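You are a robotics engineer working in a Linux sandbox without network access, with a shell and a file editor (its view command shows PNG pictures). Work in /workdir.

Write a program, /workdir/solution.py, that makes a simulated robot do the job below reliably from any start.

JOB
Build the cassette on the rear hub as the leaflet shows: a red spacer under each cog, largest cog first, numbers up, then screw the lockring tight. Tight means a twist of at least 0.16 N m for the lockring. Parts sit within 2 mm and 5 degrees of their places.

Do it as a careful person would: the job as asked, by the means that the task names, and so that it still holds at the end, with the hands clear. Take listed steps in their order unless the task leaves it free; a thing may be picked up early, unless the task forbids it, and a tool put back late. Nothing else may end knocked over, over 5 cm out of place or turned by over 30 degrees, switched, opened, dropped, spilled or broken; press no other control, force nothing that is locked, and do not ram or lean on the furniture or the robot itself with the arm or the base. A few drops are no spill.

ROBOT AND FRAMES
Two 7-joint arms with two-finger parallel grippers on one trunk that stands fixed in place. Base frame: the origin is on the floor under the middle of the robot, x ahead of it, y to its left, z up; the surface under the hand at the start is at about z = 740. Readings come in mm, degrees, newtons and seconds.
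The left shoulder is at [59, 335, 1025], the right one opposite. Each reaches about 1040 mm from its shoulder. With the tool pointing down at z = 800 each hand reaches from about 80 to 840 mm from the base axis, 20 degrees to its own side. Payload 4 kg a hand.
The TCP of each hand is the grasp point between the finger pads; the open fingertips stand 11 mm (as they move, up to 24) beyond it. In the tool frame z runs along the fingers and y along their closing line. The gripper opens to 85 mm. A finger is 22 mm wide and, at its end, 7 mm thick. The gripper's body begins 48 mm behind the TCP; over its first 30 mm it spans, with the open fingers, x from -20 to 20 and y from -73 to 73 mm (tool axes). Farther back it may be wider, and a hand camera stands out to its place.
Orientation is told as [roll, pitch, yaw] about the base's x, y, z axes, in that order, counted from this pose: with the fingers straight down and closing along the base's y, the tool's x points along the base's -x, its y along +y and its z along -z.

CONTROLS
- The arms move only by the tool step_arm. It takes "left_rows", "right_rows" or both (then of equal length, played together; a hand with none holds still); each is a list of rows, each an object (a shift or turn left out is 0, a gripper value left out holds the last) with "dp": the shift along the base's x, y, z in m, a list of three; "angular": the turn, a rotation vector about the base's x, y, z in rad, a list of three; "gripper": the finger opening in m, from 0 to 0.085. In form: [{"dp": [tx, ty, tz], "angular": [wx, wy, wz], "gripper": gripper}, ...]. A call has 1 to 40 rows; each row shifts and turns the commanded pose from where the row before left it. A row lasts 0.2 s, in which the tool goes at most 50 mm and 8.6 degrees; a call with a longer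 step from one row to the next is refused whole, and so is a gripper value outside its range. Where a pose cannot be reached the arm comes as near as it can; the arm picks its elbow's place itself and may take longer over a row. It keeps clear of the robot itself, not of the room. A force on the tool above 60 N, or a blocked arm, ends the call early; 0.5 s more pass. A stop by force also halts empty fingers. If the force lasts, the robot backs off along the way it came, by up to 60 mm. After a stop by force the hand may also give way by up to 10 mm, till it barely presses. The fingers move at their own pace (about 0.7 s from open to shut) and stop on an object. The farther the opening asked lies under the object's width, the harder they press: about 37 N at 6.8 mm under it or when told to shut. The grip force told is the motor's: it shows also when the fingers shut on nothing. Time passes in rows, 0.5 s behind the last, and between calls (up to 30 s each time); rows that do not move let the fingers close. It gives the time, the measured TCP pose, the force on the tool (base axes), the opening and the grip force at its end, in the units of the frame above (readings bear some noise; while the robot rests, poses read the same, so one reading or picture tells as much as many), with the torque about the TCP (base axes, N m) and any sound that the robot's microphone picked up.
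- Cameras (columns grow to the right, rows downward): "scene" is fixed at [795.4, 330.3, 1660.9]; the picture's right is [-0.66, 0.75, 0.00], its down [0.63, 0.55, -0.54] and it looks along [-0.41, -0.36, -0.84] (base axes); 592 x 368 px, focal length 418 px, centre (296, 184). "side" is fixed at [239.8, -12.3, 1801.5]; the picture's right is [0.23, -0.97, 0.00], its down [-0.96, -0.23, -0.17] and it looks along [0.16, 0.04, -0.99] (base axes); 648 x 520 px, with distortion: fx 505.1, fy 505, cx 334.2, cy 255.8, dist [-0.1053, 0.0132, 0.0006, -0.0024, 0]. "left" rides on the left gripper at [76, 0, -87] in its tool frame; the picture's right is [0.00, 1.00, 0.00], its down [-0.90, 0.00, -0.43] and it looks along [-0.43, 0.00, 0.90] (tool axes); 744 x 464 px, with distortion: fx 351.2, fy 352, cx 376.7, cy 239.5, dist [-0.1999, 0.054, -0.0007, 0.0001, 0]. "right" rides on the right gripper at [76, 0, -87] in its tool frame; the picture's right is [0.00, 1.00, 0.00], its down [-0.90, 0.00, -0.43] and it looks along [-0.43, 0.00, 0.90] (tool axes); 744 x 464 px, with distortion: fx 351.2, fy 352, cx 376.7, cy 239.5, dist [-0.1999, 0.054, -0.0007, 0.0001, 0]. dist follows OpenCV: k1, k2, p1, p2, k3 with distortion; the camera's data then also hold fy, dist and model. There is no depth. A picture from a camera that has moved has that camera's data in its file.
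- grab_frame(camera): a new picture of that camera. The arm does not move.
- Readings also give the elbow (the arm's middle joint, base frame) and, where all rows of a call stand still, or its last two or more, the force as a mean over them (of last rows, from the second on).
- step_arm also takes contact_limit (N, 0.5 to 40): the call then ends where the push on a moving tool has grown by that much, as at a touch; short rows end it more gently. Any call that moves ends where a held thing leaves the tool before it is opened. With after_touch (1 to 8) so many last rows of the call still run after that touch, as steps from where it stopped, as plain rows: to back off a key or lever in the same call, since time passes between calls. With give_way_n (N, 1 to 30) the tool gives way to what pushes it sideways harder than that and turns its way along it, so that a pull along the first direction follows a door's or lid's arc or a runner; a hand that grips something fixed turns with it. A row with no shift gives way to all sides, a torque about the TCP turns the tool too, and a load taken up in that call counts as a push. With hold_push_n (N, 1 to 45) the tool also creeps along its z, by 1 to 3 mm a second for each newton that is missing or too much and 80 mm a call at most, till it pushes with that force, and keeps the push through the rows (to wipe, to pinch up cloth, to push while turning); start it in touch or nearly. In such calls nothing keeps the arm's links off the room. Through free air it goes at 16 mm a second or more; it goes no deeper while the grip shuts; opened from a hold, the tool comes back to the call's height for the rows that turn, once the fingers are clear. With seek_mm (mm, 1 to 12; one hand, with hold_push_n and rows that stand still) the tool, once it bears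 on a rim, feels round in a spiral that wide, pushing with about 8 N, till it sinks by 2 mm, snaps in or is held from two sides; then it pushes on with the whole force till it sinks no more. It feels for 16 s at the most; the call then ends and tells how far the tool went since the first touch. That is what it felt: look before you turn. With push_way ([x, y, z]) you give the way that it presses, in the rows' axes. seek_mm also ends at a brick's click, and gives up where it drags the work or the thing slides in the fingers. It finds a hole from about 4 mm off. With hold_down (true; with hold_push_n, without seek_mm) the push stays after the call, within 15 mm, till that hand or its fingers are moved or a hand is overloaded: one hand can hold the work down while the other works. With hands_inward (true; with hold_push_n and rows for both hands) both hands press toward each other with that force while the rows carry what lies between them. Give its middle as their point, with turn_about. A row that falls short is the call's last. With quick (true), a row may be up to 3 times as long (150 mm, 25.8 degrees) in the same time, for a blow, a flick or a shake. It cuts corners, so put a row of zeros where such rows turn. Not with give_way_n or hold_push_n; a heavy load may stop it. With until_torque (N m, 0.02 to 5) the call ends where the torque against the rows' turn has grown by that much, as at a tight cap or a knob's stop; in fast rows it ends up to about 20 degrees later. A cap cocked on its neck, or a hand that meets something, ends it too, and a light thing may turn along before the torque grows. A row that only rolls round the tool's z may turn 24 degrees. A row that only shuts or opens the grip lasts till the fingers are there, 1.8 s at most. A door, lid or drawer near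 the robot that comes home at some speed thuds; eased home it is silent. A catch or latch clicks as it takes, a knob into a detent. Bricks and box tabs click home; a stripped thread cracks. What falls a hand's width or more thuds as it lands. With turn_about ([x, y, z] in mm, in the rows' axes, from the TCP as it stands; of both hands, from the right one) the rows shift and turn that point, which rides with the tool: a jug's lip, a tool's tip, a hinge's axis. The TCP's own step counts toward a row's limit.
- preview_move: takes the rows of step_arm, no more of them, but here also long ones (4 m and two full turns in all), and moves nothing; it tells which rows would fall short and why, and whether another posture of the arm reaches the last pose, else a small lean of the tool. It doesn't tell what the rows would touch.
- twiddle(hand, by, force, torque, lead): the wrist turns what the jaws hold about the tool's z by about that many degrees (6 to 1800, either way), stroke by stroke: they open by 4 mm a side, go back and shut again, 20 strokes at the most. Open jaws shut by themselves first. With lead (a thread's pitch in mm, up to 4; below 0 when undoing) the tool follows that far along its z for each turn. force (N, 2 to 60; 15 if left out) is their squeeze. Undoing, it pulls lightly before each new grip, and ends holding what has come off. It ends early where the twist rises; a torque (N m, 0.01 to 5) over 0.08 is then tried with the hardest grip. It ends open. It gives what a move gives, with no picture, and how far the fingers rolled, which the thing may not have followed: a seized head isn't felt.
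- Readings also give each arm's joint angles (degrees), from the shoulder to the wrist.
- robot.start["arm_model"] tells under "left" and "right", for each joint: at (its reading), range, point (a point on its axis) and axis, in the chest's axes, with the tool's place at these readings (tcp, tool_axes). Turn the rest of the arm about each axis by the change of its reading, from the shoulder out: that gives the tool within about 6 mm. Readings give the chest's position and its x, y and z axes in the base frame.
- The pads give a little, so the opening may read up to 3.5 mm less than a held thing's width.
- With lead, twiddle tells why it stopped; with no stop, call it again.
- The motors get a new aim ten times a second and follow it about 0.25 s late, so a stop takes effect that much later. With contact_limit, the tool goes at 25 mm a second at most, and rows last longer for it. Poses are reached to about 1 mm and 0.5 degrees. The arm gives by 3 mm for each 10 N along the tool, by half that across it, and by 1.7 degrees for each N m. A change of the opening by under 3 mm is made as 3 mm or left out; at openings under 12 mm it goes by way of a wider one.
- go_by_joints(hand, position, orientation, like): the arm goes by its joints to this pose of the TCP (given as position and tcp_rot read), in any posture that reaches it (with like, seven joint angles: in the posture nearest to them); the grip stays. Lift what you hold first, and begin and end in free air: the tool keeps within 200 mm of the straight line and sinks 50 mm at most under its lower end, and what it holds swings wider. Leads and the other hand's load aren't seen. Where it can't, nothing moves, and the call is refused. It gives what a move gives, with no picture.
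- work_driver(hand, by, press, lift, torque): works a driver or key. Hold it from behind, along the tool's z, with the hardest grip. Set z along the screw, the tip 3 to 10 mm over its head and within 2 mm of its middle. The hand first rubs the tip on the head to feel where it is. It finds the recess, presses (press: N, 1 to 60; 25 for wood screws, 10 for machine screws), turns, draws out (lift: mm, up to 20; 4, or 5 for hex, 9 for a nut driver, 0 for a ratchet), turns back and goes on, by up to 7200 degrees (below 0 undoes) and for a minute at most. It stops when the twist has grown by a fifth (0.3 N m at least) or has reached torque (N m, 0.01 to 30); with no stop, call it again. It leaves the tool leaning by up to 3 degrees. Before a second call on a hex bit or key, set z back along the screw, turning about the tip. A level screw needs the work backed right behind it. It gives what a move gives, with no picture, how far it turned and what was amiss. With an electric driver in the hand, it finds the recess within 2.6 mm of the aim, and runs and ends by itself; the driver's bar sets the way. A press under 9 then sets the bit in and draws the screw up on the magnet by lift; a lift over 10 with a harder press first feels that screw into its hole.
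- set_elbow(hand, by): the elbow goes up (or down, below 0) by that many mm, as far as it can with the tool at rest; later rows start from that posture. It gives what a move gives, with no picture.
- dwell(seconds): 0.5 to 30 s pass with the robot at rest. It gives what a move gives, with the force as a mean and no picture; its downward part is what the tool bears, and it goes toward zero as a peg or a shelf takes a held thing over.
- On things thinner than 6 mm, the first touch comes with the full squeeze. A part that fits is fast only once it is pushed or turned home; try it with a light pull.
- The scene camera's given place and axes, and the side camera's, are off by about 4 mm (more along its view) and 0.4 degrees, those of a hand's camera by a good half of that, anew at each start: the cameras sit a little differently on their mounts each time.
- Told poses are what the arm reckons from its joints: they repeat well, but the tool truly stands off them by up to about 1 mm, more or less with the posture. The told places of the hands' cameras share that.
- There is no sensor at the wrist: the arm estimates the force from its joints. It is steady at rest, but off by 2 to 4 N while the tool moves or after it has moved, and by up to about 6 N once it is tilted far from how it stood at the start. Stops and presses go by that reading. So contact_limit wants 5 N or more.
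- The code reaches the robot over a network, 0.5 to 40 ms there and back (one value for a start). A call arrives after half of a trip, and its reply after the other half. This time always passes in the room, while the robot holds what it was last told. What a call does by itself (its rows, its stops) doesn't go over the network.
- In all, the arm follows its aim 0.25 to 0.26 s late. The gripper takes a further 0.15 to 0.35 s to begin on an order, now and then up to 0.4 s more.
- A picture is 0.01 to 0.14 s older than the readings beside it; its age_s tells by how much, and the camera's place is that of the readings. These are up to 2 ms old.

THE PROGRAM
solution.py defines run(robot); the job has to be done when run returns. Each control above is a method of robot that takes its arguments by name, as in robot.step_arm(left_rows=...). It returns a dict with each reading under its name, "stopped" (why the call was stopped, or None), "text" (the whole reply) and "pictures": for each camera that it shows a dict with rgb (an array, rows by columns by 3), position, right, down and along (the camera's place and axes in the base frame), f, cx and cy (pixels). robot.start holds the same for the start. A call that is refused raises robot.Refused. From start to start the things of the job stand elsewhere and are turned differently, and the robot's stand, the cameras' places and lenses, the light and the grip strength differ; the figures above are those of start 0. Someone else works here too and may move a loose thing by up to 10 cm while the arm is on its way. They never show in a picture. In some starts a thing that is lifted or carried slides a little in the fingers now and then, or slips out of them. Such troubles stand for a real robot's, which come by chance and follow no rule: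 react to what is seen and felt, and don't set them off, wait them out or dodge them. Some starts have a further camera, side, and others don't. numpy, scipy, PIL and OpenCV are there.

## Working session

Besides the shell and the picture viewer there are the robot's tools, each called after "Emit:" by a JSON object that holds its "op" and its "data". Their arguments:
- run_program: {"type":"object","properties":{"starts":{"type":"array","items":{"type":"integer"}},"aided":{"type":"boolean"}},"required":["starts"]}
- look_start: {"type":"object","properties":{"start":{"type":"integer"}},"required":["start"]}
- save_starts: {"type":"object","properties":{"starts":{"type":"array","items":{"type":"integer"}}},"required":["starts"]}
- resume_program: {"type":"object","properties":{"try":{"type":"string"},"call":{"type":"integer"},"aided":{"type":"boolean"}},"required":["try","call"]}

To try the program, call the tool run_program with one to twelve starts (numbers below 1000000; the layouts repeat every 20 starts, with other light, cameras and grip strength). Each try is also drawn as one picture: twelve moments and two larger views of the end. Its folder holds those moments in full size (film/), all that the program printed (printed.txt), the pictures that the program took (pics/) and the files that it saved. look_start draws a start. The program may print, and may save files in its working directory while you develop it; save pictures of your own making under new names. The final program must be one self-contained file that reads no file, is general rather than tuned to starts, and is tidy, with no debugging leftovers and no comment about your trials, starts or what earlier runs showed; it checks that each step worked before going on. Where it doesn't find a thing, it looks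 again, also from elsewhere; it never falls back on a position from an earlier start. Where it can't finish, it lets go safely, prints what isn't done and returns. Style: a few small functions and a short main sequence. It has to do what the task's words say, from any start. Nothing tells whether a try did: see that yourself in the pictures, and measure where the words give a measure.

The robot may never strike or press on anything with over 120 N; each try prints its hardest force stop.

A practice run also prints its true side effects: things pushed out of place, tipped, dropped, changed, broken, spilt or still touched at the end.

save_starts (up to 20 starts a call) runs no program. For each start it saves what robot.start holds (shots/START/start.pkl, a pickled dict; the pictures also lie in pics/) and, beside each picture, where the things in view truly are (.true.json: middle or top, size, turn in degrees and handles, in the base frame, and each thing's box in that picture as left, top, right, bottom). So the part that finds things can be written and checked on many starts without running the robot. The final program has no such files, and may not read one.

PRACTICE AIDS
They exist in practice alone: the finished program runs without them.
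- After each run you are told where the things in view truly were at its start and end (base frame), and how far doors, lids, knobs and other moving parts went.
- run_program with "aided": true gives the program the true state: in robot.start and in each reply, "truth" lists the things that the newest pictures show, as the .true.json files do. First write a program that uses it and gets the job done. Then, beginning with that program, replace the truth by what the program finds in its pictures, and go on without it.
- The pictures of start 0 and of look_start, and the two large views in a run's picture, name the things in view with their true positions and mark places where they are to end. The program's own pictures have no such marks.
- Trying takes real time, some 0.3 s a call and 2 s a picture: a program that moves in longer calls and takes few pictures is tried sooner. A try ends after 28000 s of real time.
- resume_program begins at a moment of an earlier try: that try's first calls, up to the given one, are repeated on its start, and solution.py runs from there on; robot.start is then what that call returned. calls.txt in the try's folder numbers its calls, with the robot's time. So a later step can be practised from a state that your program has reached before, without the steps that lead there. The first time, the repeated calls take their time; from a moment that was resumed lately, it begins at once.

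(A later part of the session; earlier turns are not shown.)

```bash
cd /workdir && cat src/d_hand.py src/e_find.py src/f_grasp.py
```

```text
# ---------------------------------------------------------------- the hands

TOOL_DOWN = turn('y', 180)
ARM_REACH, WRIST_TO_TCP = 715.0, 310.0


def finger_reach(opening):
    """How far the fingertips stand beyond the TCP; they swing forward as they shut."""
    return .89 * np.sqrt(57.15 ** 2 - (min(opening, WIDE_OPEN) / 2 - 4.9) ** 2) - 27.3


class Hand:
    """One arm with its gripper and camera."""

    def __init__(self, robot, side):
        self.robot, self.side, self.reply = robot, side, robot.start
        self.sign = 1 if side == 'left' else -1
        self.shoulder = np.add(robot.start['chest position'],
                               robot.start['arm_model'][side]['point'][1])
        self.mount_error = np.eye(4)
        self.hub = None          # the end of the axle, as this arm reckons it
        self.load = None         # pose of the held part in the tool frame

    def reading(self, name):
        return self.reply[f'{self.side}_{name}']

    @property
    def pose(self):
        return shift(*self.reading('position')) @ turn('xyz', self.reading('tcp_rot')) @ TOOL_DOWN

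    def command(self, control, **arguments):
        """Use a control that moves the arm; if it is refused or broken off, read the arm anew."""
        try:
            self.reply = getattr(self.robot, control)(**arguments)
        except self.robot.Refused as refusal:
            self.reply = self.robot.dwell(seconds=.5)
            raise Trouble(refusal) from refusal

    def look(self):
        shot = self.robot.grab_frame(camera=self.side)['pictures'][self.side]
        return Picture(shot, self.mount_error)

    def stretch(self, pose):
        return np.linalg.norm(pose[:3, 3] - WRIST_TO_TCP * pose[:3, 2] - self.shoulder)

    def bearing(self, point):
        return np.degrees(np.arctan2(*(point[:2] - self.shoulder[:2])[::-1]))

    def lean_and_roll(self, pose):
        """The tool's lean as a rotation vector, and its roll (0 to 360) from the wrist's stop."""
        axis = np.cross(UP, -pose[:3, 2])
        lean = axis / max(np.linalg.norm(axis), 1e-9) * np.arccos(np.clip(-pose[2, 2], -1, 1))
        level = Rotation.from_rotvec(-lean).as_matrix() @ (pose @ TOOL_DOWN)[:3, :3]
        yaw = np.degrees(np.arctan2(level[1, 0], level[0, 0]))
        return lean, (yaw - self.bearing(pose[:3, 3])) % 360

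    def leaning(self, pose, offset=np.eye(4)):
        """A pose with an offset, tipped toward the shoulder as far as the reach demands."""
        way = self.bearing(pose[:3, 3])
        for lean in range(0, 40, 2):
            tipped = frame(pose[:3, 3], (turn('zyz', -way, -lean, way) @ pose)[:3, :3]) @ offset
            if self.stretch(tipped) < ARM_REACH:
                break
        return tipped

    def down_at(self, point, roll, offset=np.eye(4)):
        upright = shift(*point) @ turn('z', roll + self.bearing(point)) @ TOOL_DOWN
        return self.leaning(upright, offset)

    def above(self, pose):
        """A pose drawn back along the fingers to above everything on the bench."""
        climb = max(0, self.hub[2, 3] + 45 - pose[2, 3])
        return self.leaning(pose @ shift(z=-climb / max(-pose[2, 2], .3)))

    def rows(self, goals, step, turn_step=7.5):
        """Rows from the present pose through the goals, round the way that the wrist can go."""
        rows, start = [], self.pose
        lean, roll = self.lean_and_roll(start)
        roll += 360 * round((180 - self.sign * self.reading('joint angles')[6] - roll) / 360)
        for goal in goals:
            new_lean, new_roll = self.lean_and_roll(goal)
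            if abs((new_roll - roll + 180) % 360 - 180) < 20:
                new_roll += 360 * round((roll - new_roll) / 360)
            yaws = roll + self.bearing(start[:3, 3]), new_roll + self.bearing(goal[:3, 3])
            way = goal[:3, 3] - start[:3, 3]
            angle = abs(yaws[1] - yaws[0]) + np.degrees(np.linalg.norm(new_lean - lean))
            count = int(max(np.linalg.norm(way) / step, angle / turn_step)) + 1
            leans = Rotation.from_rotvec(np.linspace(lean, new_lean, count + 1))
            spins = Rotation.from_rotvec(np.outer(np.radians(np.linspace(*yaws, count + 1)), UP))
            turns = leans * spins
            rows += [{'dp': (way / count / 1000).tolist(), 'angular': w.tolist()}
                     for w in (turns[1:] * turns[:-1].inv()).as_rotvec()]
            start, lean, roll = goal, new_lean, new_roll
        return rows

    def play(self, rows, **options):
        """Play rows; tells whether a touch ended them early."""
        for first in range(0, len(rows), 40):
            self.command('step_arm', **{f'{self.side}_rows': rows[first:first + 40]}, **options)
            stopped = self.reply['stopped']
            if not stopped:
                continue
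            if 'left the tool' in stopped and self.load is not None:
                self.load = None
                raise Trouble('it slipped out of the fingers')
            if 'left the tool' not in stopped and not options:
                raise Trouble(stopped)
            return 'left the tool' not in stopped
        return False

    def can_reach(self, goals):
        rows = self.rows(goals, 150, 30)[:40]
        return 'fall short' not in self.robot.preview_move(**{f'{self.side}_rows': rows})['text']

    def move(self, goal, opening=None, step=None):
        for _ in range(3):
            rows = self.rows([goal], step or (45 if self.load is None else 25))
            if opening is not None:
                rows[0]['gripper'] = min(opening, WIDE_OPEN) / 1000
            self.play(rows + [{}])
            if np.linalg.norm((self.pose - goal)[:3, 3]) < 6:
                return
        raise Trouble(f'the {self.side} hand fell short of its goal')

    def feel(self, goal, step=4.0, force=8.0):
        """Move slowly toward a pose; tells whether something was touched on the way."""
        return self.play(self.rows([goal], step, 4), contact_limit=force)

    def grip(self, opening):
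        """Open or shut the jaws, going on where rubbing fingertips end the call early."""
        for _ in range(3):
            self.play([{'gripper': float(np.clip(opening, 0, WIDE_OPEN)) / 1000}, {}, {}])
            if not self.reply['stopped']:
                return

    def rise(self):
        if self.pose[2, 3] < self.hub[2, 3] + 40:
            self.move(self.above(self.pose))

    def travel(self, goal, opening=None):
        """Go to a pose over the top of things, unless it is close by."""
        ahead = np.linalg.inv(self.pose) @ goal
        if np.hypot(*ahead[:2, 3]) > 15 or np.trace(ahead[:3, :3]) < 2.96:
            self.rise()
            if goal[2, 3] < self.hub[2, 3] + 40:
                self.move(self.above(goal), opening)
        self.move(goal, opening)

    def is_twisted(self, limit):
        """Whether rolling the hand has dragged the elbow round, toward the shoulder's stops."""
        _, raised, swung, *_ = self.reading('joint angles')
        return abs(swung) > limit or raised < -limit / 4

    def park(self):
        """Go aside and bring the elbow back up over the arm."""
        x, y, z = self.hub[:3, 3]
        place = np.array([max(x - 130, 430), y + 380 * self.sign, z + 160])
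        roll = np.clip(self.lean_and_roll(self.pose)[1], 40, 320)
        with suppress(Trouble):
            if np.linalg.norm(self.pose[:3, 3] - place) > 30:
                self.travel(self.down_at(place, roll))
        with suppress(Trouble):
            if self.is_twisted(30) and self.pose[2, 3] > z + 120:
                first, last = -self.sign * self.bearing(place), self.sign * (180 - roll)
                self.command('go_by_joints', hand=self.side, position=self.reading('position'),
                             orientation=self.reading('tcp_rot'),
                             like=[float(angle) for angle in (first, 20, 0, 80, 0, 80, last)])


# ---------------------------------------------------------------- finding the hub and the parts

class Bench:
    """What is known of the work: the hands, the parts in building order, the kit's posts."""

    def __init__(self, robot):
        self.robot = robot
        self.hands = [Hand(robot, 'left'), Hand(robot, 'right')]
        self.loose = [part for k, teeth in enumerate(TOOTH_COUNTS)
                      for part in (spacer(k + 1), cog(teeth))] + [lockring()]
        self.built, self.posts = [], []
        self.hand = self.hands[0]

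    @property
    def hub(self):
        return self.hands[0].hub

    def use(self, hand):
        """Make this the working hand, and clear the other out of its way."""
        self.hands[hand is self.hands[0]].park()
        if hand.is_twisted(60):
            hand.park()
        self.hand = hand
        return hand

    def upright_hand(self):
        """Work with a hand that reaches the hub with its fingers straight down."""
        over = self.hub @ shift(z=60) @ TOOL_DOWN
        return self.use(min(self.hands, key=lambda hand: (max(hand.stretch(over), ARM_REACH),
                                                          hand is not self.hand)))

    def height(self, part):
        """How far a part's lower face is over the mat."""
        return part.pose[2, 3] - part.thickness - self.hub[2, 3] - STAND_FOOT

    def seat(self, part):
        """The height, from the axle's end, of the next part's lower face once it is on."""
        if part.look == 'dark':
            return SPLINE_TOP - 1.5
        return SPLINE_SEAT + sum(done.thickness for done in self.built)

    def top_cog(self, part):
        """The height of the cog that the fingertips meet when they put the next part on."""
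        return self.seat(part) - SPACER_THICKNESS * bool(part.teeth)


def stand_place(pictures):
    """Roughly where the hub's blue stand is: the bluest spot with green mat all round it."""
    score = 0
    for picture in pictures:
        (green, grid), (blue, _) = (picture.plan_view(look, np.array([550, 0, TABLE_Z]), 500, 4)
                                    for look in ('green', 'blue'))
        score = score + (cv2.blur((blue > .15) * 1.0, (19, 19))
                         * cv2.blur((green > .08) * 1.0, (55, 55)) ** 2)
    return grid[np.unravel_index(np.argmax(score), score.shape)]


def see_cap(picture, hub, half=0):
    """The hub's pose as the bright cap on its axle shows it, or None."""
    cap, guess = axle_cap(), hub @ shift(z=CAP_TOP)
    spots = ring_spots(picture, cap, guess[:3, 3], half, 4) if half else [guess[:3, 3]]
    pose, match = fit([picture], cap, [frame(spot, hub[:3, :3]) for spot in spots],
                      (4, 4, .01, .01, .01), 2.5)
    note('cap', pose, match)
    return frame(pose[:3, 3] - UP * CAP_TOP, hub[:3, :3]) if match > .6 else None


def view_axle(hand):
    """Pictures of the axle from all round, each with the pixel at the middle of its cap."""
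    sights = []
    for roll, aside, height in ((40, 0, 110), (40, -60, 50), (40, 0, 40), (180, 0, 40),
                                (180, 30, 130), (320, 0, 40)):
        roll = 180 + (roll - 180) * hand.sign
        hand.move(hand.down_at(hand.hub[:3, 3], roll, shift(aside, 0, -height)), WIDE_OPEN)
        picture = hand.look()
        hub = see_cap(picture, hand.hub, 12 if sights else 45)
        if hub is not None:
            sights.append((picture, picture.pixels(hub[:3, 3] + UP * CAP_TOP)))
            hand.hub = hub
        elif not sights:
            break
    if len(sights) < 5:
        raise Trouble('the hub was not found')
    return sights


def adjust(hand, sights, *touched):
    """Make the hub's place and the camera's error agree with the sights and touched heights."""
    def misfit(values):
        hand.mount_error = shift(*values[3:6]) @ turn('xyz', values[6:])
        errors = [values[3:6] / 2.5, values[6:] / .25, [(values[2] - z) / .1 for z in touched]]
        for picture, pixel in sights:
            picture.pose = picture.told @ hand.mount_error
            errors.append((picture.pixels(values[:3] + UP * CAP_TOP) - pixel) / .5)
        return np.concatenate(errors)

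    found = least_squares(misfit, np.r_[hand.hub[:3, 3], np.zeros(6)]).x
    note('calibration', found, misfit(found)[6:])
    hand.hub[:3, 3] = found[:3]
    hand.mount_error = shift(*found[3:6]) @ turn('xyz', found[6:])


def calibrate(hand):
    """Find the hub and the camera's place on its mount: view the axle all round, then touch it."""
    sights = view_axle(hand)
    adjust(hand, sights)
    above = hand.down_at(hand.hub[:3, 3], 180 + 140 * hand.sign, shift(z=-finger_reach(0) - 12))
    hand.grip(0)
    hand.move(above)
    if not hand.feel(above @ shift(z=20), 1, 5):
        raise Trouble('the axle was not felt')
    adjust(hand, sights, (hand.pose @ shift(z=finger_reach(0)))[2, 3] - .08 * tilt_of(above))
    hand.rise()


def find_hub(bench):
    """Find the hub for both hands; if it is not where it seemed to be, look again from above."""
    pictures = [Picture(shot) for shot in bench.robot.start['pictures'].values()]
    for retry in bench.hands + [None]:
        for hand in bench.hands:
            hand.hub, hand.mount_error = shift(*stand_place(pictures) - UP * STAND_FOOT), np.eye(4)
        try:
            calibrate(bench.use(bench.hands[1]))
            bench.hands[0].hub = bench.hands[1].hub.copy()
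            return calibrate(bench.use(bench.hands[0]))
        except Trouble:
            if retry is None:
                raise
            bench.use(retry).travel(retry.down_at(np.array([400, 100 * retry.sign, 1130]),
                                                  180 - 145 * retry.sign))
            pictures = [retry.look()]


def lying_ways(part):
    """Turns that a part may have when it lies flat or leans on something."""
    leans = [turn('zyz', -way, tilt, way) for tilt, count in ((0, 1), (18, 6), (36, 10))
             for way in np.arange(count) * 360 / count]
    return np.array([lean @ spin for lean in leans for spin in part.spins])


def plausible(bench, part, pose):
    """Whether a part can rest there: on the bench or the hub, and not where another part is."""
    x, y, z = pose[:3, 3] - bench.hub[:3, 3]
    on_hub = np.hypot(x, y) < 50 and bench.seat(part) - 1 < z < 25
    on_bench = STAND_FOOT - 12 < z < STAND_FOOT + 45 and np.hypot(x, y) > 30
    taken = [other.pose[:3, 3] for other in bench.loose if other is not part
             and other.look == part.look and other.pose is not None]
    return (on_hub or on_bench) and all(np.linalg.norm(pose[:2, 3] - p[:2]) > 14 for p in taken)


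def sightings(bench, picture, part, fussy):
    """Where a part may be in a picture of the kit, as (merit, pose); fussy keeps to the mat."""
    middle = bench.hub[:3, 3]
    spots = list(ring_spots(picture, part, middle + UP * (STAND_FOOT + 12), 330, 14))
    for height in (0, bench.seat(part) + part.thickness):
        spots += list(ring_spots(picture, part, middle + UP * height, 35, 1))
    for spot in spots:
        pose, match = fit([picture], part, shift(*spot) @ lying_ways(part), reach=5)
        bore = picture.pixels(apply(pose, spokes(12) * .6 * part.band[0]))
        on_mat = np.sort(picture.read('green', bore))[-4] > .03
        away = np.linalg.norm(pose[:2, 3] - middle[:2])
        match -= .15 * sum(np.linalg.norm((pose - old)[:2, 3]) < 14 for old in part.doubted)
        if match > .62 and (not fussy or (match > .8 and (on_mat or away < 30))):
            yield match - away / 1000, pose


def overviews(bench):
    """Pictures of the kit, first from afar, then of each corner and from other sides."""
    for x, y, distance, roll in ((-10, 90, 430, 35), (110, 130, 300, 35), (-130, 150, 300, 35),
                                 (0, 60, 280, 270), (20, 250, 380, 100), (60, 40, 300, 130)):
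        for hand in bench.hands:
            target = bench.hub[:3, 3] + [x, y * hand.sign, STAND_FOOT]
            offset = shift(.36 * distance - 76, 0, 87 - .93 * distance)
            with suppress(Trouble):
                bench.use(hand).travel(hand.down_at(target, 180 + (roll - 180) * hand.sign, offset),
                                       WIDE_OPEN)
            yield hand.look()


def survey(bench):
    """Look over the kit till every loose part has a place; gives the pictures that it took.

    A cog half matches the next size, so the places are dealt out anew after each picture.
    """
    sought = [part for part in bench.loose if part.pose is None]
    pictures, views, seen = [], overviews(bench), defaultdict(list)
    while missing := [part for part in sought if part.pose is None]:
        pictures.append(next(views, None))
        if pictures[-1] is None:
            raise Trouble('not found: ' + ', '.join(part.name for part in missing))
        for kind, part in {(part.look, part.teeth): part for part in missing}.items():
            seen[kind] += sightings(bench, pictures[-1], part, fussy=len(pictures) <= 6)
        offers = [(*offer, part) for part in sought for offer in seen[part.look, part.teeth]]
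        for part in sought:
            part.pose = None
        for _, pose, part in sorted(offers, key=lambda offer: -offer[0]):
            if part.pose is None and plausible(bench, part, pose):
                part.pose = pose
                note('found', part.name, pose, _) if len(sought) < 3 or part.look == 'dark' else 0
    return pictures


def take_stock(bench):
    """Find every part. Raised ones stand on posts, and the cogs lie keyed as the hub is."""
    pictures = survey(bench)
    spacers = [part for part in bench.loose if part.look == 'red']
    places = sorted((part.pose for part in spacers),
                    key=lambda pose: np.hypot(*(pose - bench.hub)[:2, 3]))
    for part, pose in zip(spacers, places[:1] + places[:0:-1]):     # the handiest ones go on last
        part.pose = pose
    for part in bench.loose:
        part.home = shift(*part.pose[:3, 3])
    bench.posts = [(part.pose, 22 if part.teeth else 17) for part in bench.loose[:-1]
                   if bench.height(part) > 5]
    cogs, keyed = [part for part in bench.loose if part.teeth], []
    for picture in chain(pictures, overviews(bench)):
        poses = [read_number(picture, part, fit([picture], part, part.pose)[0]) for part in cogs]
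        keyed += [pose[:2, 0] for pose in poses if pose is not None]
        if len(keyed) >= 5:
            for hand in bench.hands:
                hand.hub = shift(*hand.hub[:3, 3]) @ heading(np.median(keyed, axis=0))
            note('stock', bench.hub, len(keyed))
            return
    raise Trouble('the numbers on the cogs could not be read')


# ---------------------------------------------------------------- choosing a grasp

Grasp = namedtuple('Grasp', 'hand tool width on_mat firm')


def obstacles(bench, part):
    """Points near a part: on the hub and its stand, the posts, the leaflets and the other parts."""
    def disc(pose, radius, z=0.0):
        return apply(pose, np.vstack([spokes(int(r) + 1) * r + UP * z
                                      for r in np.arange(radius, 0, -10)]))

    hub, mat = bench.hub, bench.hub @ shift(z=STAND_FOOT)
    clouds = [disc(mat, 48, 6), disc(hub, 9), disc(hub, 17, SPLINE_TOP)]
    clouds += [disc(hub, 30, z) for z in np.arange(SPLINE_SEAT - 1, STAND_FOOT, -15)]
    clouds += [disc(pose, radius, -2) for pose, radius in bench.posts]
    clouds += [disc(mat @ shift(LOCKRING_POST), 13, 11)]
    clouds += [disc(other.pose, other.radius) for other in bench.built + bench.loose
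               if other is not part and other.pose is not None]
    clouds += [apply(mat, np.array([[LEAFLET_FOOT + .6 * z, y, z] for z in range(0, 260, 20)
                                    for y in range(-500, 500, 20)]))]
    points = np.vstack(clouds)
    return points[np.linalg.norm(points - part.pose[:3, 3], axis=1) < 260]


def hand_blocks(width):
    """The gripper as blocks (x from, x to, |y| from, |y| to, front z) that reach back along z."""
    half, tips = min(width + JAW_ROOM, WIDE_OPEN) / 2, finger_reach(width)
    return np.array([[-11, 11, min(width, WIDE_OPEN) / 2, half + 8, tips],
                     [-14, 14, half, half + 20, tips - 22], [-20, 20, -99, 62 + half / 4, -32],
                     [-52, 40, -99, 40, -66], [40, 92, -99, 16, -68], [-50, 85, -99, 50, -135]])


def clearance(tool, blocks, points):
    """The least room between the hand and some points, all along its way in."""
    x, y, z = apply(np.linalg.inv(tool), points).T[:, :, None]
    x0, x1, y0, y1, front = blocks.T
    return np.max([x0 - x, x - x1, y0 - abs(y), abs(y) - y1, z - front], 0).min()


def lowest(tool, blocks):
    corners = [(x, side * y1, front) for x0, x1, _, y1, front in blocks
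               for x in (x0, x1) for side in (-1, 1)]
    return apply(tool, np.array(corners))[:, 2].min()


def grip_depth(bench, part):
    """How far past the middle of its rim to take a part, so that it still gets onto the splines."""
    if part.look == 'dark':
        return 6
    room = SPLINE_TOP - 4.5 - bench.top_cog(part) + part.thickness / 2
    return np.clip(room, SHALLOW_GRIP, DEEP_GRIP)


def grasps(part, face, style, depth):
    """Ways to take a part whose upper face is given: (tool pose, width, lean).

    It is taken 'across', 'pinched' between bore and rim, or 'wedged' in jaws too narrow for it.
    With no depth to reach into, as at a cog that lies flat, the corners of leaning pads bite.
    """
    count, place, width = part.teeth or 18, np.eye(4), 2 * part.radius - .3
    leans, corner = ((0, -10, 10, -20, 20, -30, 30), 0) if depth else ((45, 30), 9.8)
    if style == 'wedged':
        place, leans = shift(WEDGE_OFFSET), leans[:5]
    if style == 'pinched':
        inner = 13 if depth else 16.2
        place, width = shift(y=(part.radius + inner) / 2), part.radius - inner
    rim = face @ shift(z=-part.rim / 2)
    for spin, lean in product(np.arange(count) * 360 / count, leans):
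        bite = depth - 8 * abs(np.sin(np.radians(lean))) * (0 < depth < DEEP_GRIP)
        for flip in (0, 180) if part.teeth % 2 or style == 'pinched' else (0,):
            across = place @ turn('z', flip) if style == 'pinched' else turn('z', flip) @ place
            tool = rim @ turn('z', spin) @ across @ turn('y', lean) @ TOOL_DOWN
            yield tool @ shift(corner, 0, bite - finger_reach(width)), width, lean


def grasp_styles(bench, part):
    """The ways and depths in which the part can be taken where it lies."""
    depth = grip_depth(bench, part)
    if part.is_home or not part.teeth:
        return [('wedged' if part.too_wide else 'across', depth)]
    flat = bench.height(part) < 3
    styles = [('pinched', 0 if flat else SHALLOW_GRIP), ('across', 0 if flat else depth)]
    return styles[:1] if part.too_wide else styles


def first_lift(on_mat):
    """How far a part goes straight up: off its peg, or from the mat to over the posts."""
    return shift(z=24 if on_mat else 8)


def crowding(tool, width, points, on_mat=False):
    """A cost for a pose in which the hand has little room."""
    blocks, lifted = hand_blocks(width), first_lift(on_mat) @ tool
    room = min(clearance(tool, blocks, points), clearance(lifted, blocks, points))
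    return .5 * max(0, 4 - room) + 3 * max(0, -room) + min(0, room) ** 2


def awkwardness(bench, hand, route):
    """A cost for going through poses near the arm's limits, far round or far to the other side."""
    rolls = np.array([hand.lean_and_roll(pose)[1] for pose in [hand.pose] + route])
    stretches = np.array([hand.stretch(pose) for pose in route])
    across = hand.sign * (bench.hub - route[0])[1, 3]
    beyond = stretches.max() - ARM_REACH, 290 - stretches.min(), abs(rolls[1:] - 180).max() - 165
    return (np.abs(rolls[1] - [rolls[0], 180 - 145 * hand.sign]).sum() / 200 + stretches.max() / 200
            + max(0, *beyond) + max(0, across - 110) / 20
            + tilt_of(np.linalg.inv(route[0]) @ route[1]) / 6)


def handiest(bench, options):
    """Of some (cost, route, grasp), the cheapest grasp whose route its arm can follow."""
    refused = []
    for _, route, grasp in sorted(options, key=lambda option: option[0]):
        fingers = grasp.tool[:3, 2]
        if any(old.hand is grasp.hand and old.tool[:3, 2] @ fingers > .99 for old in refused):
            continue
        if bench.use(grasp.hand).can_reach(route):
            note('plan', grasp.hand.side, grasp.tool @ TOOL_DOWN, 'width', grasp.width, 'firm', grasp.firm, 'cost', _)
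            return grasp
        refused.append(grasp)
    raise Trouble('it is out of reach')


def plan_grasp(bench, part, hands):
    """The handiest grasp that is clear of things and in reach, a firm one also at the hub."""
    points, options = obstacles(bench, part), []
    for style, depth in grasp_styles(bench, part):
        firm = depth > 0 and style != 'pinched'
        for tool, width, lean in grasps(part, part.pose, style, depth):
            lack = max(0, bench.hub[2, 3] + STAND_FOOT - lowest(tool, hand_blocks(width)))
            tool, on_mat = shift(z=lack) @ tool, lack > 0 or not depth
            cost = abs(lean - 45 * (not depth)) / (8 if depth == DEEP_GRIP else 3)
            cost += max(0, -lean) / 12 + tilt_of(tool) / 20
            cost += lack / 3 + 3 * max(0, 1.5 + lack - depth)
            cost += crowding(tool, width, points, on_mat) + 8 * (style == 'pinched')
            cost += sum(2 * (np.trace(tool[:3, :3].T @ old[:3, :3]) > 2.8) for old in part.tried)
            for hand in hands:
                at_hub = hand.hub @ shift(z=30) @ np.linalg.inv(part.pose) @ tool
                route = [hand.above(tool), tool] + [at_hub] * firm
                options.append((cost + awkwardness(bench, hand, route), route,
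                                Grasp(hand, tool, width, on_mat, firm)))
    return handiest(bench, options)
```

```bash
cd /workdir && cat xflip.py dev.py lg.sh; ./lg.sh '078_start303' 200 | tail -60; ls runs/078_start303 runs/078_start303/pics | head -40
```

```text
import random
_slide_on = slide_on; DONE = set()
def slide_on(bench, part):
    if part.look != 'red' or part.name in DONE: return _slide_on(bench, part)
    DONE.add(part.name); rnd = random.Random(str(bench.robot.start['left_position']) + part.name); a = rnd.uniform(0, 6.28); r = rnd.uniform(1.2, 4.5)
    bench.hand.feel(over_hub(bench.hand, part, SPLINE_TOP + 5, (r * np.cos(a), r * np.sin(a))), 2, 6); print(part.name, 'LEFT %.1f off' % r)
def _run(robot):
    bench = Bench(robot); find_hub(bench); take_stock(bench)
    try:
        for _ in range(5): put_on_next(bench)
        part = bench.loose.pop(); bench.loose.insert(0, part)
        pick(bench, part); turn_over(bench, part); hand = bench.hand
        rnd = random.Random(str(bench.robot.start['left_position'])); spot = bench.hub[:3, 3] + [rnd.uniform(-10, 20), hand.sign * rnd.uniform(85, 105), STAND_FOOT + 9]
        tool = shift(*spot - (hand.pose @ hand.load)[:3, 3]) @ hand.pose
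        hand.travel(shift(z=25) @ tool); hand.feel(tool, 2, 5); let_go(hand); part.pose = None; print('FLIPPED')
        put_on_next(bench); print('done')
    except Trouble as t: print('Stopped', t)


# ======== dev
import time, pickle, builtins
SPENT = {}; JOINTS = open('joints.txt', 'w'); LOG = open('log.txt', 'w'); TRUTH = []; CLOCK = [0]; NPIC = [0]; T0 = time.time()
def describe(x):
    if isinstance(x, np.ndarray) and x.shape == (4, 4):
        return '%s/%s' % (np.round(x[:3, 3], 1).tolist(), np.round(Rotation.from_matrix(x[:3, :3]).as_euler('xyz', degrees=True), 1).tolist())
    if isinstance(x, (np.ndarray, float, np.floating)):
        return np.round(np.array(x, float), 2).tolist()
    return x
def note(*a):
    extra = []
    if a[0] in ('examine',) and TRUTH:
        t = min(TRUTH, key=lambda t: np.linalg.norm(np.array(t['centre']) - a[2][:3, 3])); extra = ['TRUE', t['name'][:9], t['centre'], t['yaw'], t['tilt']]
    builtins.print('%5.0f p%d' % (CLOCK[0], NPIC[0]), *[describe(x) for x in a], *extra, file=LOG, flush=True)
def print(*a):
    note('##', *a)
    if not str(a[0]).startswith('on the hub'): builtins.print('%5.0f' % CLOCK[0], *[str(x)[:150] for x in a], flush=True)
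class Spy:
    def __init__(s, r): s.r = r; s.start = r.start; s.Refused = r.Refused
    def __getattr__(s, n):
        def f(**k):
            t0 = time.time(); o = getattr(s.r, n)(**k); SPENT[n] = SPENT.get(n, 0) + time.time() - t0
            if n == 'grab_frame': NPIC[0] += 1
            if 'clock' in o: CLOCK[0] = o['clock']
            if 'left_joint angles' in o and n != 'grab_frame':
                builtins.print('%5.0f %s' % (CLOCK[0], n[:5]), *['%s %s J %s E %s' % (h[0], np.round(o[h + '_position']).astype(int).tolist(), np.round(o[h + '_joint angles']).astype(int).tolist(), np.round(o[h + '_elbow']).astype(int).tolist()) for h in ('left', 'right')], (o['stopped'] or '')[:90], file=JOINTS, flush=True)
            if o.get('truth'):
                t = o['truth']; TRUTH[:] = t.get('things', t) if isinstance(t, dict) else t
            if n == 'preview_move' and 'fall short' in o['text']: note('preview', o['text'][:200].replace('\n', ' '))
            return o
        return f
_run = run
def run(robot):
    _run(Spy(robot)); builtins.print('sim %.0f s, real %.0f s, %d pictures' % (CLOCK[0], time.time() - T0, NPIC[0]), {k: round(v) for k, v in SPENT.items()})
#!/bin/bash
# compact log: lg.sh RUNGLOB
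for r in runs/$1; do echo "== $r"; grep -v -E " (number|cap|calibration) " $r/log.txt | cut -c1-${2:-150}; done
  175 p24 plan right [324.9, -262.9, 767.8]/[-0.4, 8.8, -60.3] width 40.7 firm True cost 6.23
  179 p26 examine spacer 2 [324.4, -257.2, 757.1]/[0.0, 0.0, -0.0] 0.87 [0.7806885838508606, 0.8627373576164246] TRUE cassette  [324.0, -257.0, 755.0] -90.0 0
  179 p26 plan right [325.6, -259.2, 768.8]/[-0.0, 10.0, -60.0] width 40.7 firm True cost 6.16
  186 p26 picked [325.9, -259.3, 769.3]/[0.1, 10.1, -60.1] 40.5 [0.5, 0.3, 3.3]
  195 p27 load [-0.6, -0.3, 1.7]/[1.3, 0.8, 0.0] 0.97
  196 p27 ## spacer 2 LEFT 3.9 off
  202 p28 seated [0.1, 0.3, 10.9]/[6.0, 4.3, 0.2] 0.23
  212 p28 pressed -37.48 [3.0, 2.5, 2.4]
  216 p29 seated [0.1, 0.3, 11.3]/[5.8, 3.6, 0.2] 0.23
  221 p30 found spacer 2 [477.6, -45.9, 882.0]/[-41.8, -5.9, -4.7] 0.96
  221 p30 plan left [477.3, -37.9, 890.8]/[-16.3, 39.4, 67.2] width 40.7 firm True cost 6.79
  227 p32 examine spacer 2 [475.3, -43.6, 884.1]/[-40.0, -2.6, -2.6] 0.67 [0.34153875708580017, 1.0] TRUE cassette  [475.0, -45.0, 884.0] -90.0 41
  227 p32 plan left [475.2, -35.9, 893.1]/[-11.5, 38.6, 72.4] width 40.7 firm True cost 6.4
  233 p32 picked [475.5, -35.1, 893.8]/[-11.3, 38.7, 72.5] 40.8 [1.4, 0.6, -0.3]
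  239 p33 load [-0.2, -1.9, 2.3]/[-1.0, 0.6, 0.0] 1.0
  242 p34 load [-0.3, -0.4, 0.4]/[-0.4, -0.5, -0.1] 1.0
  244 p34 aim [0.3, -0.1, -2.0]/[0.4, 0.0, 0.2]
  246 p34 depth 5.89 [0.6, -0.9, 0.9] tips False
  249 p34 down 23.59 [0.1, -0.1, -27.0]/[-0.4, -0.1, 0.1]
  256 p35 seated [0.1, -0.1, 0.9]/[-0.3, -1.3, 0.0] 0.59
  256 p35 ## on the hub: spacer 2
  256 p35 plan left [583.3, 39.5, 768.3]/[0.0, -0.4, 9.5] width 80.86 firm True cost 3.24
  260 p37 examine 19T cog [584.9, 40.2, 762.6]/[0.0, -0.0, -0.1] 1.0 [1.0, 0.996182382106781] TRUE nineteen- [585.0, 40.0, 761.0] -90.0 0
  260 p37 plan left [584.9, 40.2, 765.8]/[0.0, -0.0, 9.4] width 80.86 firm True cost 3.22
  267 p37 picked [585.7, 40.4, 766.5]/[0.1, 0.0, 9.1] 80.9 [0.3, -0.1, 1.8]
  275 p38 load [-0.1, -0.5, 0.6]/[-0.1, -0.2, -0.0] 0.86
  277 p38 aim [0.8, -0.3, -2.2]/[0.1, 0.3, -0.0]
  280 p38 depth 7.21 [0.9, 0.5, 0.4] tips False
  283 p38 down 24.71 [-1.0, -0.3, -28.9]/[-0.1, -0.3, -0.0]
  288 p39 seated [-0.6, -0.0, 0.6]/[0.2, -0.3, -0.1] 0.79
  288 p39 ## on the hub: 19T cog
  288 p39 plan left [324.1, 158.3, 766.6]/[0.6, -0.4, -0.1] width 40.7 firm True cost 4.0
  292 p41 examine spacer 3 [324.0, 156.9, 757.2]/[0.0, 0.0, 0.1] 0.95 [0.8983666300773621, 0.9576608538627625] TRUE cassette  [324.0, 157.0, 755.0] -90.0 0
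  292 p41 plan left [324.0, 156.9, 769.1]/[0.0, 0.0, 0.1] width 40.7 firm True cost 4.0
  298 p41 picked [324.0, 157.0, 769.5]/[-0.4, -0.2, -0.1] 40.8 [0.4, -0.5, 0.1]
  308 p42 load [-0.2, -0.5, 0.2]/[0.5, 0.5, 0.1] 0.99
  308 p42 ## spacer 3 LEFT 2.6 off
  313 p43 seated [0.1, -0.4, 11.2]/[-6.8, 3.2, -0.2] 0.24
  323 p43 pressed -33.28 [0.6, -2.5, 12.2]
  328 p44 seated [0.2, -0.2, 11.7]/[-5.5, 2.5, -0.1] 0.24
  334 p46 found spacer 3 [478.2, -52.3, 884.5]/[33.9, 8.2, 0.9] 0.93
  334 p46 plan right [479.7, -58.9, 894.2]/[22.0, 27.6, -36.1] width 40.7 firm True cost 6.02
  338 p48 examine spacer 3 [476.2, -53.2, 886.5]/[33.7, 7.8, 3.1] 0.73 [0.4706951379776001, 0.9859142899513245] TRUE cassette  [476.0, -53.0, 884.0] -91.0 33
  338 p48 plan right [477.9, -59.7, 896.2]/[10.8, 33.0, -56.0] width 40.7 firm True cost 5.39
  346 p48 picked [478.7, -59.9, 896.6]/[10.9, 33.2, -55.9] 40.8 [1.8, -0.3, 3.9]
  352 p49 load [0.2, -0.9, 0.9]/[-1.2, 0.3, -0.2] 0.99
  354 p49 aim [-0.4, 0.0, -2.3]/[-0.1, -0.0, -0.0]
  357 p49 depth 7.15 [0.7, 1.9, 1.5] tips False
  359 p49 down 19.05 [0.1, 0.1, -22.4]/[-0.1, 0.1, -0.0]
  366 p50 seated [0.2, -0.1, 0.5]/[-0.2, -0.5, 0.0] 0.58
  366 p50 ## on the hub: spacer 3
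  368 p50 plan left [496.3, 30.4, 771.1]/[-0.2, -20.1, -119.9] width 39.7 firm True cost 14.58
  377 p52 examine lockring [494.2, 25.8, 753.1]/[-0.0, 0.0, 0.3] 0.85 [0.8690555095672607, 0.8382512331008911] TRUE fourteen- [412.0, 53.0, 761.0] -90.0 0
  377 p52 thread -1.4 0.85 0.78
  377 p52 plan left [495.2, 32.0, 768.8]/[-0.0, -20.0, -99.7] width 39.7 firm True cost 13.48
  388 p52 picked [496.6, 32.0, 769.1]/[0.0, -19.9, -99.7] 40.1 [1.9, 0.4, 2.6]
  392 p52 meeting [470.0, 0.0, 1060.0]/[-90.0, 0.0, -170.2] [469.8, -35.3, 1058.4]/[-45.3, -75.9, -55.7] [473.0, -20.6, 1061.4]/[90.0, -80.0, -10.1]
  415 p52 taken [470.1, -35.0, 1059.0]/[-44.7, -75.8, -56.7] [470.1, -0.4, 1059.9]/[-90.1, 0.2, -170.3] 39.4 [6.4, -3.2, 0.4]
  432 p53 load [-1.5, 0.7, 0.8]/[0.3, -2.8, -0.1] 0.8
  438 p53 ## Stopped stopped in row 2 (right hand): the force on the tool passed its limit at 71 N (the readings are from after the stop); the commanded pose is now the measured one
runs/078_start303:
calls.txt
film
film.png
joints.txt
log.txt
pics
printed.txt
solution.py

runs/078_start303/pics:
000_left.json
000_left.png
000_right.json
000_right.png
000_scene.json
000_scene.png
000_side.json
000_side.png
006_right.json
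006_right.png
008_right.json
008_right.png
010_right.json
010_right.png
013_right.json
013_right.png
015_right.json
015_right.png
018_right.json
018_right.png
028_left.json
028_left.png
030_left.json
030_left.png
032_left.json
032_left.png
035_left.json
035_left.png
037_left.json
```

```bash
cd /workdir && tail -12 runs/078_start303/joints.txt | cut -c1-260; cat runs/078_start303/printed.txt | tail; ls runs/078_start303/film
```

```text
  410 step_ l [470, 0, 1060] J [-41, 87, -92, 122, 9, 0, 167] E [368, 616, 1055] r [463, -64, 1053] J [-34, 57, -41, 126, -91, 67, 166] E [346, -532, 1258] 
  413 step_ l [470, 0, 1060] J [-41, 87, -92, 122, 9, 0, 167] E [368, 615, 1055] r [470, -35, 1059] J [-30, 57, -42, 125, -97, 65, 168] E [359, -511, 1260] 
  415 step_ l [470, 0, 1060] J [-41, 87, -92, 122, 9, 0, 167] E [368, 616, 1055] r [470, -35, 1059] J [-30, 57, -42, 125, -97, 65, 168] E [359, -511, 1260] 
  417 step_ l [470, 0, 1060] J [-41, 87, -92, 122, 9, 0, 167] E [368, 616, 1055] r [470, -35, 1059] J [-30, 57, -42, 125, -97, 65, 168] E [359, -511, 1260] 
  418 step_ l [453, 99, 1060] J [-57, 92, -97, 124, 25, 15, 152] E [278, 690, 1015] r [470, -35, 1059] J [-30, 57, -42, 125, -96, 65, 168] E [359, -511, 1260] 
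  422 step_ l [431, 330, 1055] J [-54, 26, -79, 94, 26, 82, 112] E [157, 480, 1406] r [470, -35, 1059] J [-30, 57, -42, 125, -96, 65, 168] E [359, -511, 1260] 
  426 go_by l [430, 330, 1055] J [-11, 9, -13, 95, 2, 76, 138] E [125, 349, 1440] r [470, -35, 1059] J [-30, 57, -42, 125, -96, 65, 168] E [359, -511, 1260] 
  432 step_ l [430, 330, 1055] J [-11, 9, -13, 95, 2, 76, 138] E [124, 349, 1440] r [476, -50, 983] J [22, 30, -20, 79, 11, 72, 137] E [258, -255, 1388] 
  434 step_ l [430, 330, 1055] J [-11, 9, -13, 95, 2, 76, 138] E [124, 349, 1440] r [474, -140, 941] J [11, 27, -20, 94, 10, 61, 145] E [247, -299, 1401] 
  436 step_ l [430, 330, 1055] J [-12, 9, -13, 95, 2, 76, 138] E [124, 349, 1440] r [477, -149, 800] J [10, 39, -17, 105, 14, 37, 144] E [320, -288, 1353] 
  437 step_ l [430, 330, 1056] J [-12, 9, -13, 95, 2, 76, 138] E [124, 349, 1440] r [477, -149, 800] J [11, 39, -17, 105, 15, 37, 144] E [320, -286, 1353] 
  438 step_ l [430, 331, 1055] J [-12, 9, -13, 95, 2, 76, 138] E [124, 349, 1440] r [477, -150, 799] J [11, 39, -17, 105, 15, 36, 143] E [320, -287, 1353] stopped in row 2 (right hand): the force on the tool passed its limit at 71 N (the reading
  111 spacer 1 LEFT 1.4 off
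  196 spacer 2 LEFT 3.9 off
  308 spacer 3 LEFT 2.6 off
  438 Stopped stopped in row 2 (right hand): the force on the tool passed its limit at 71 N (the readings are from after the stop); the commanded pose is now the me
sim 438 s, real 580 s, 53 pictures {'step_arm': 459, 'go_by_joints': 11, 'grab_frame': 73, 'preview_move': 5}
00_0s.png
01_30s.png
02_52s.png
03_90s.png
04_107s.png
05_139s.png
06_165s.png
07_212s.png
08_249s.png
09_312s.png
10_366s.png
11_438s.png
```

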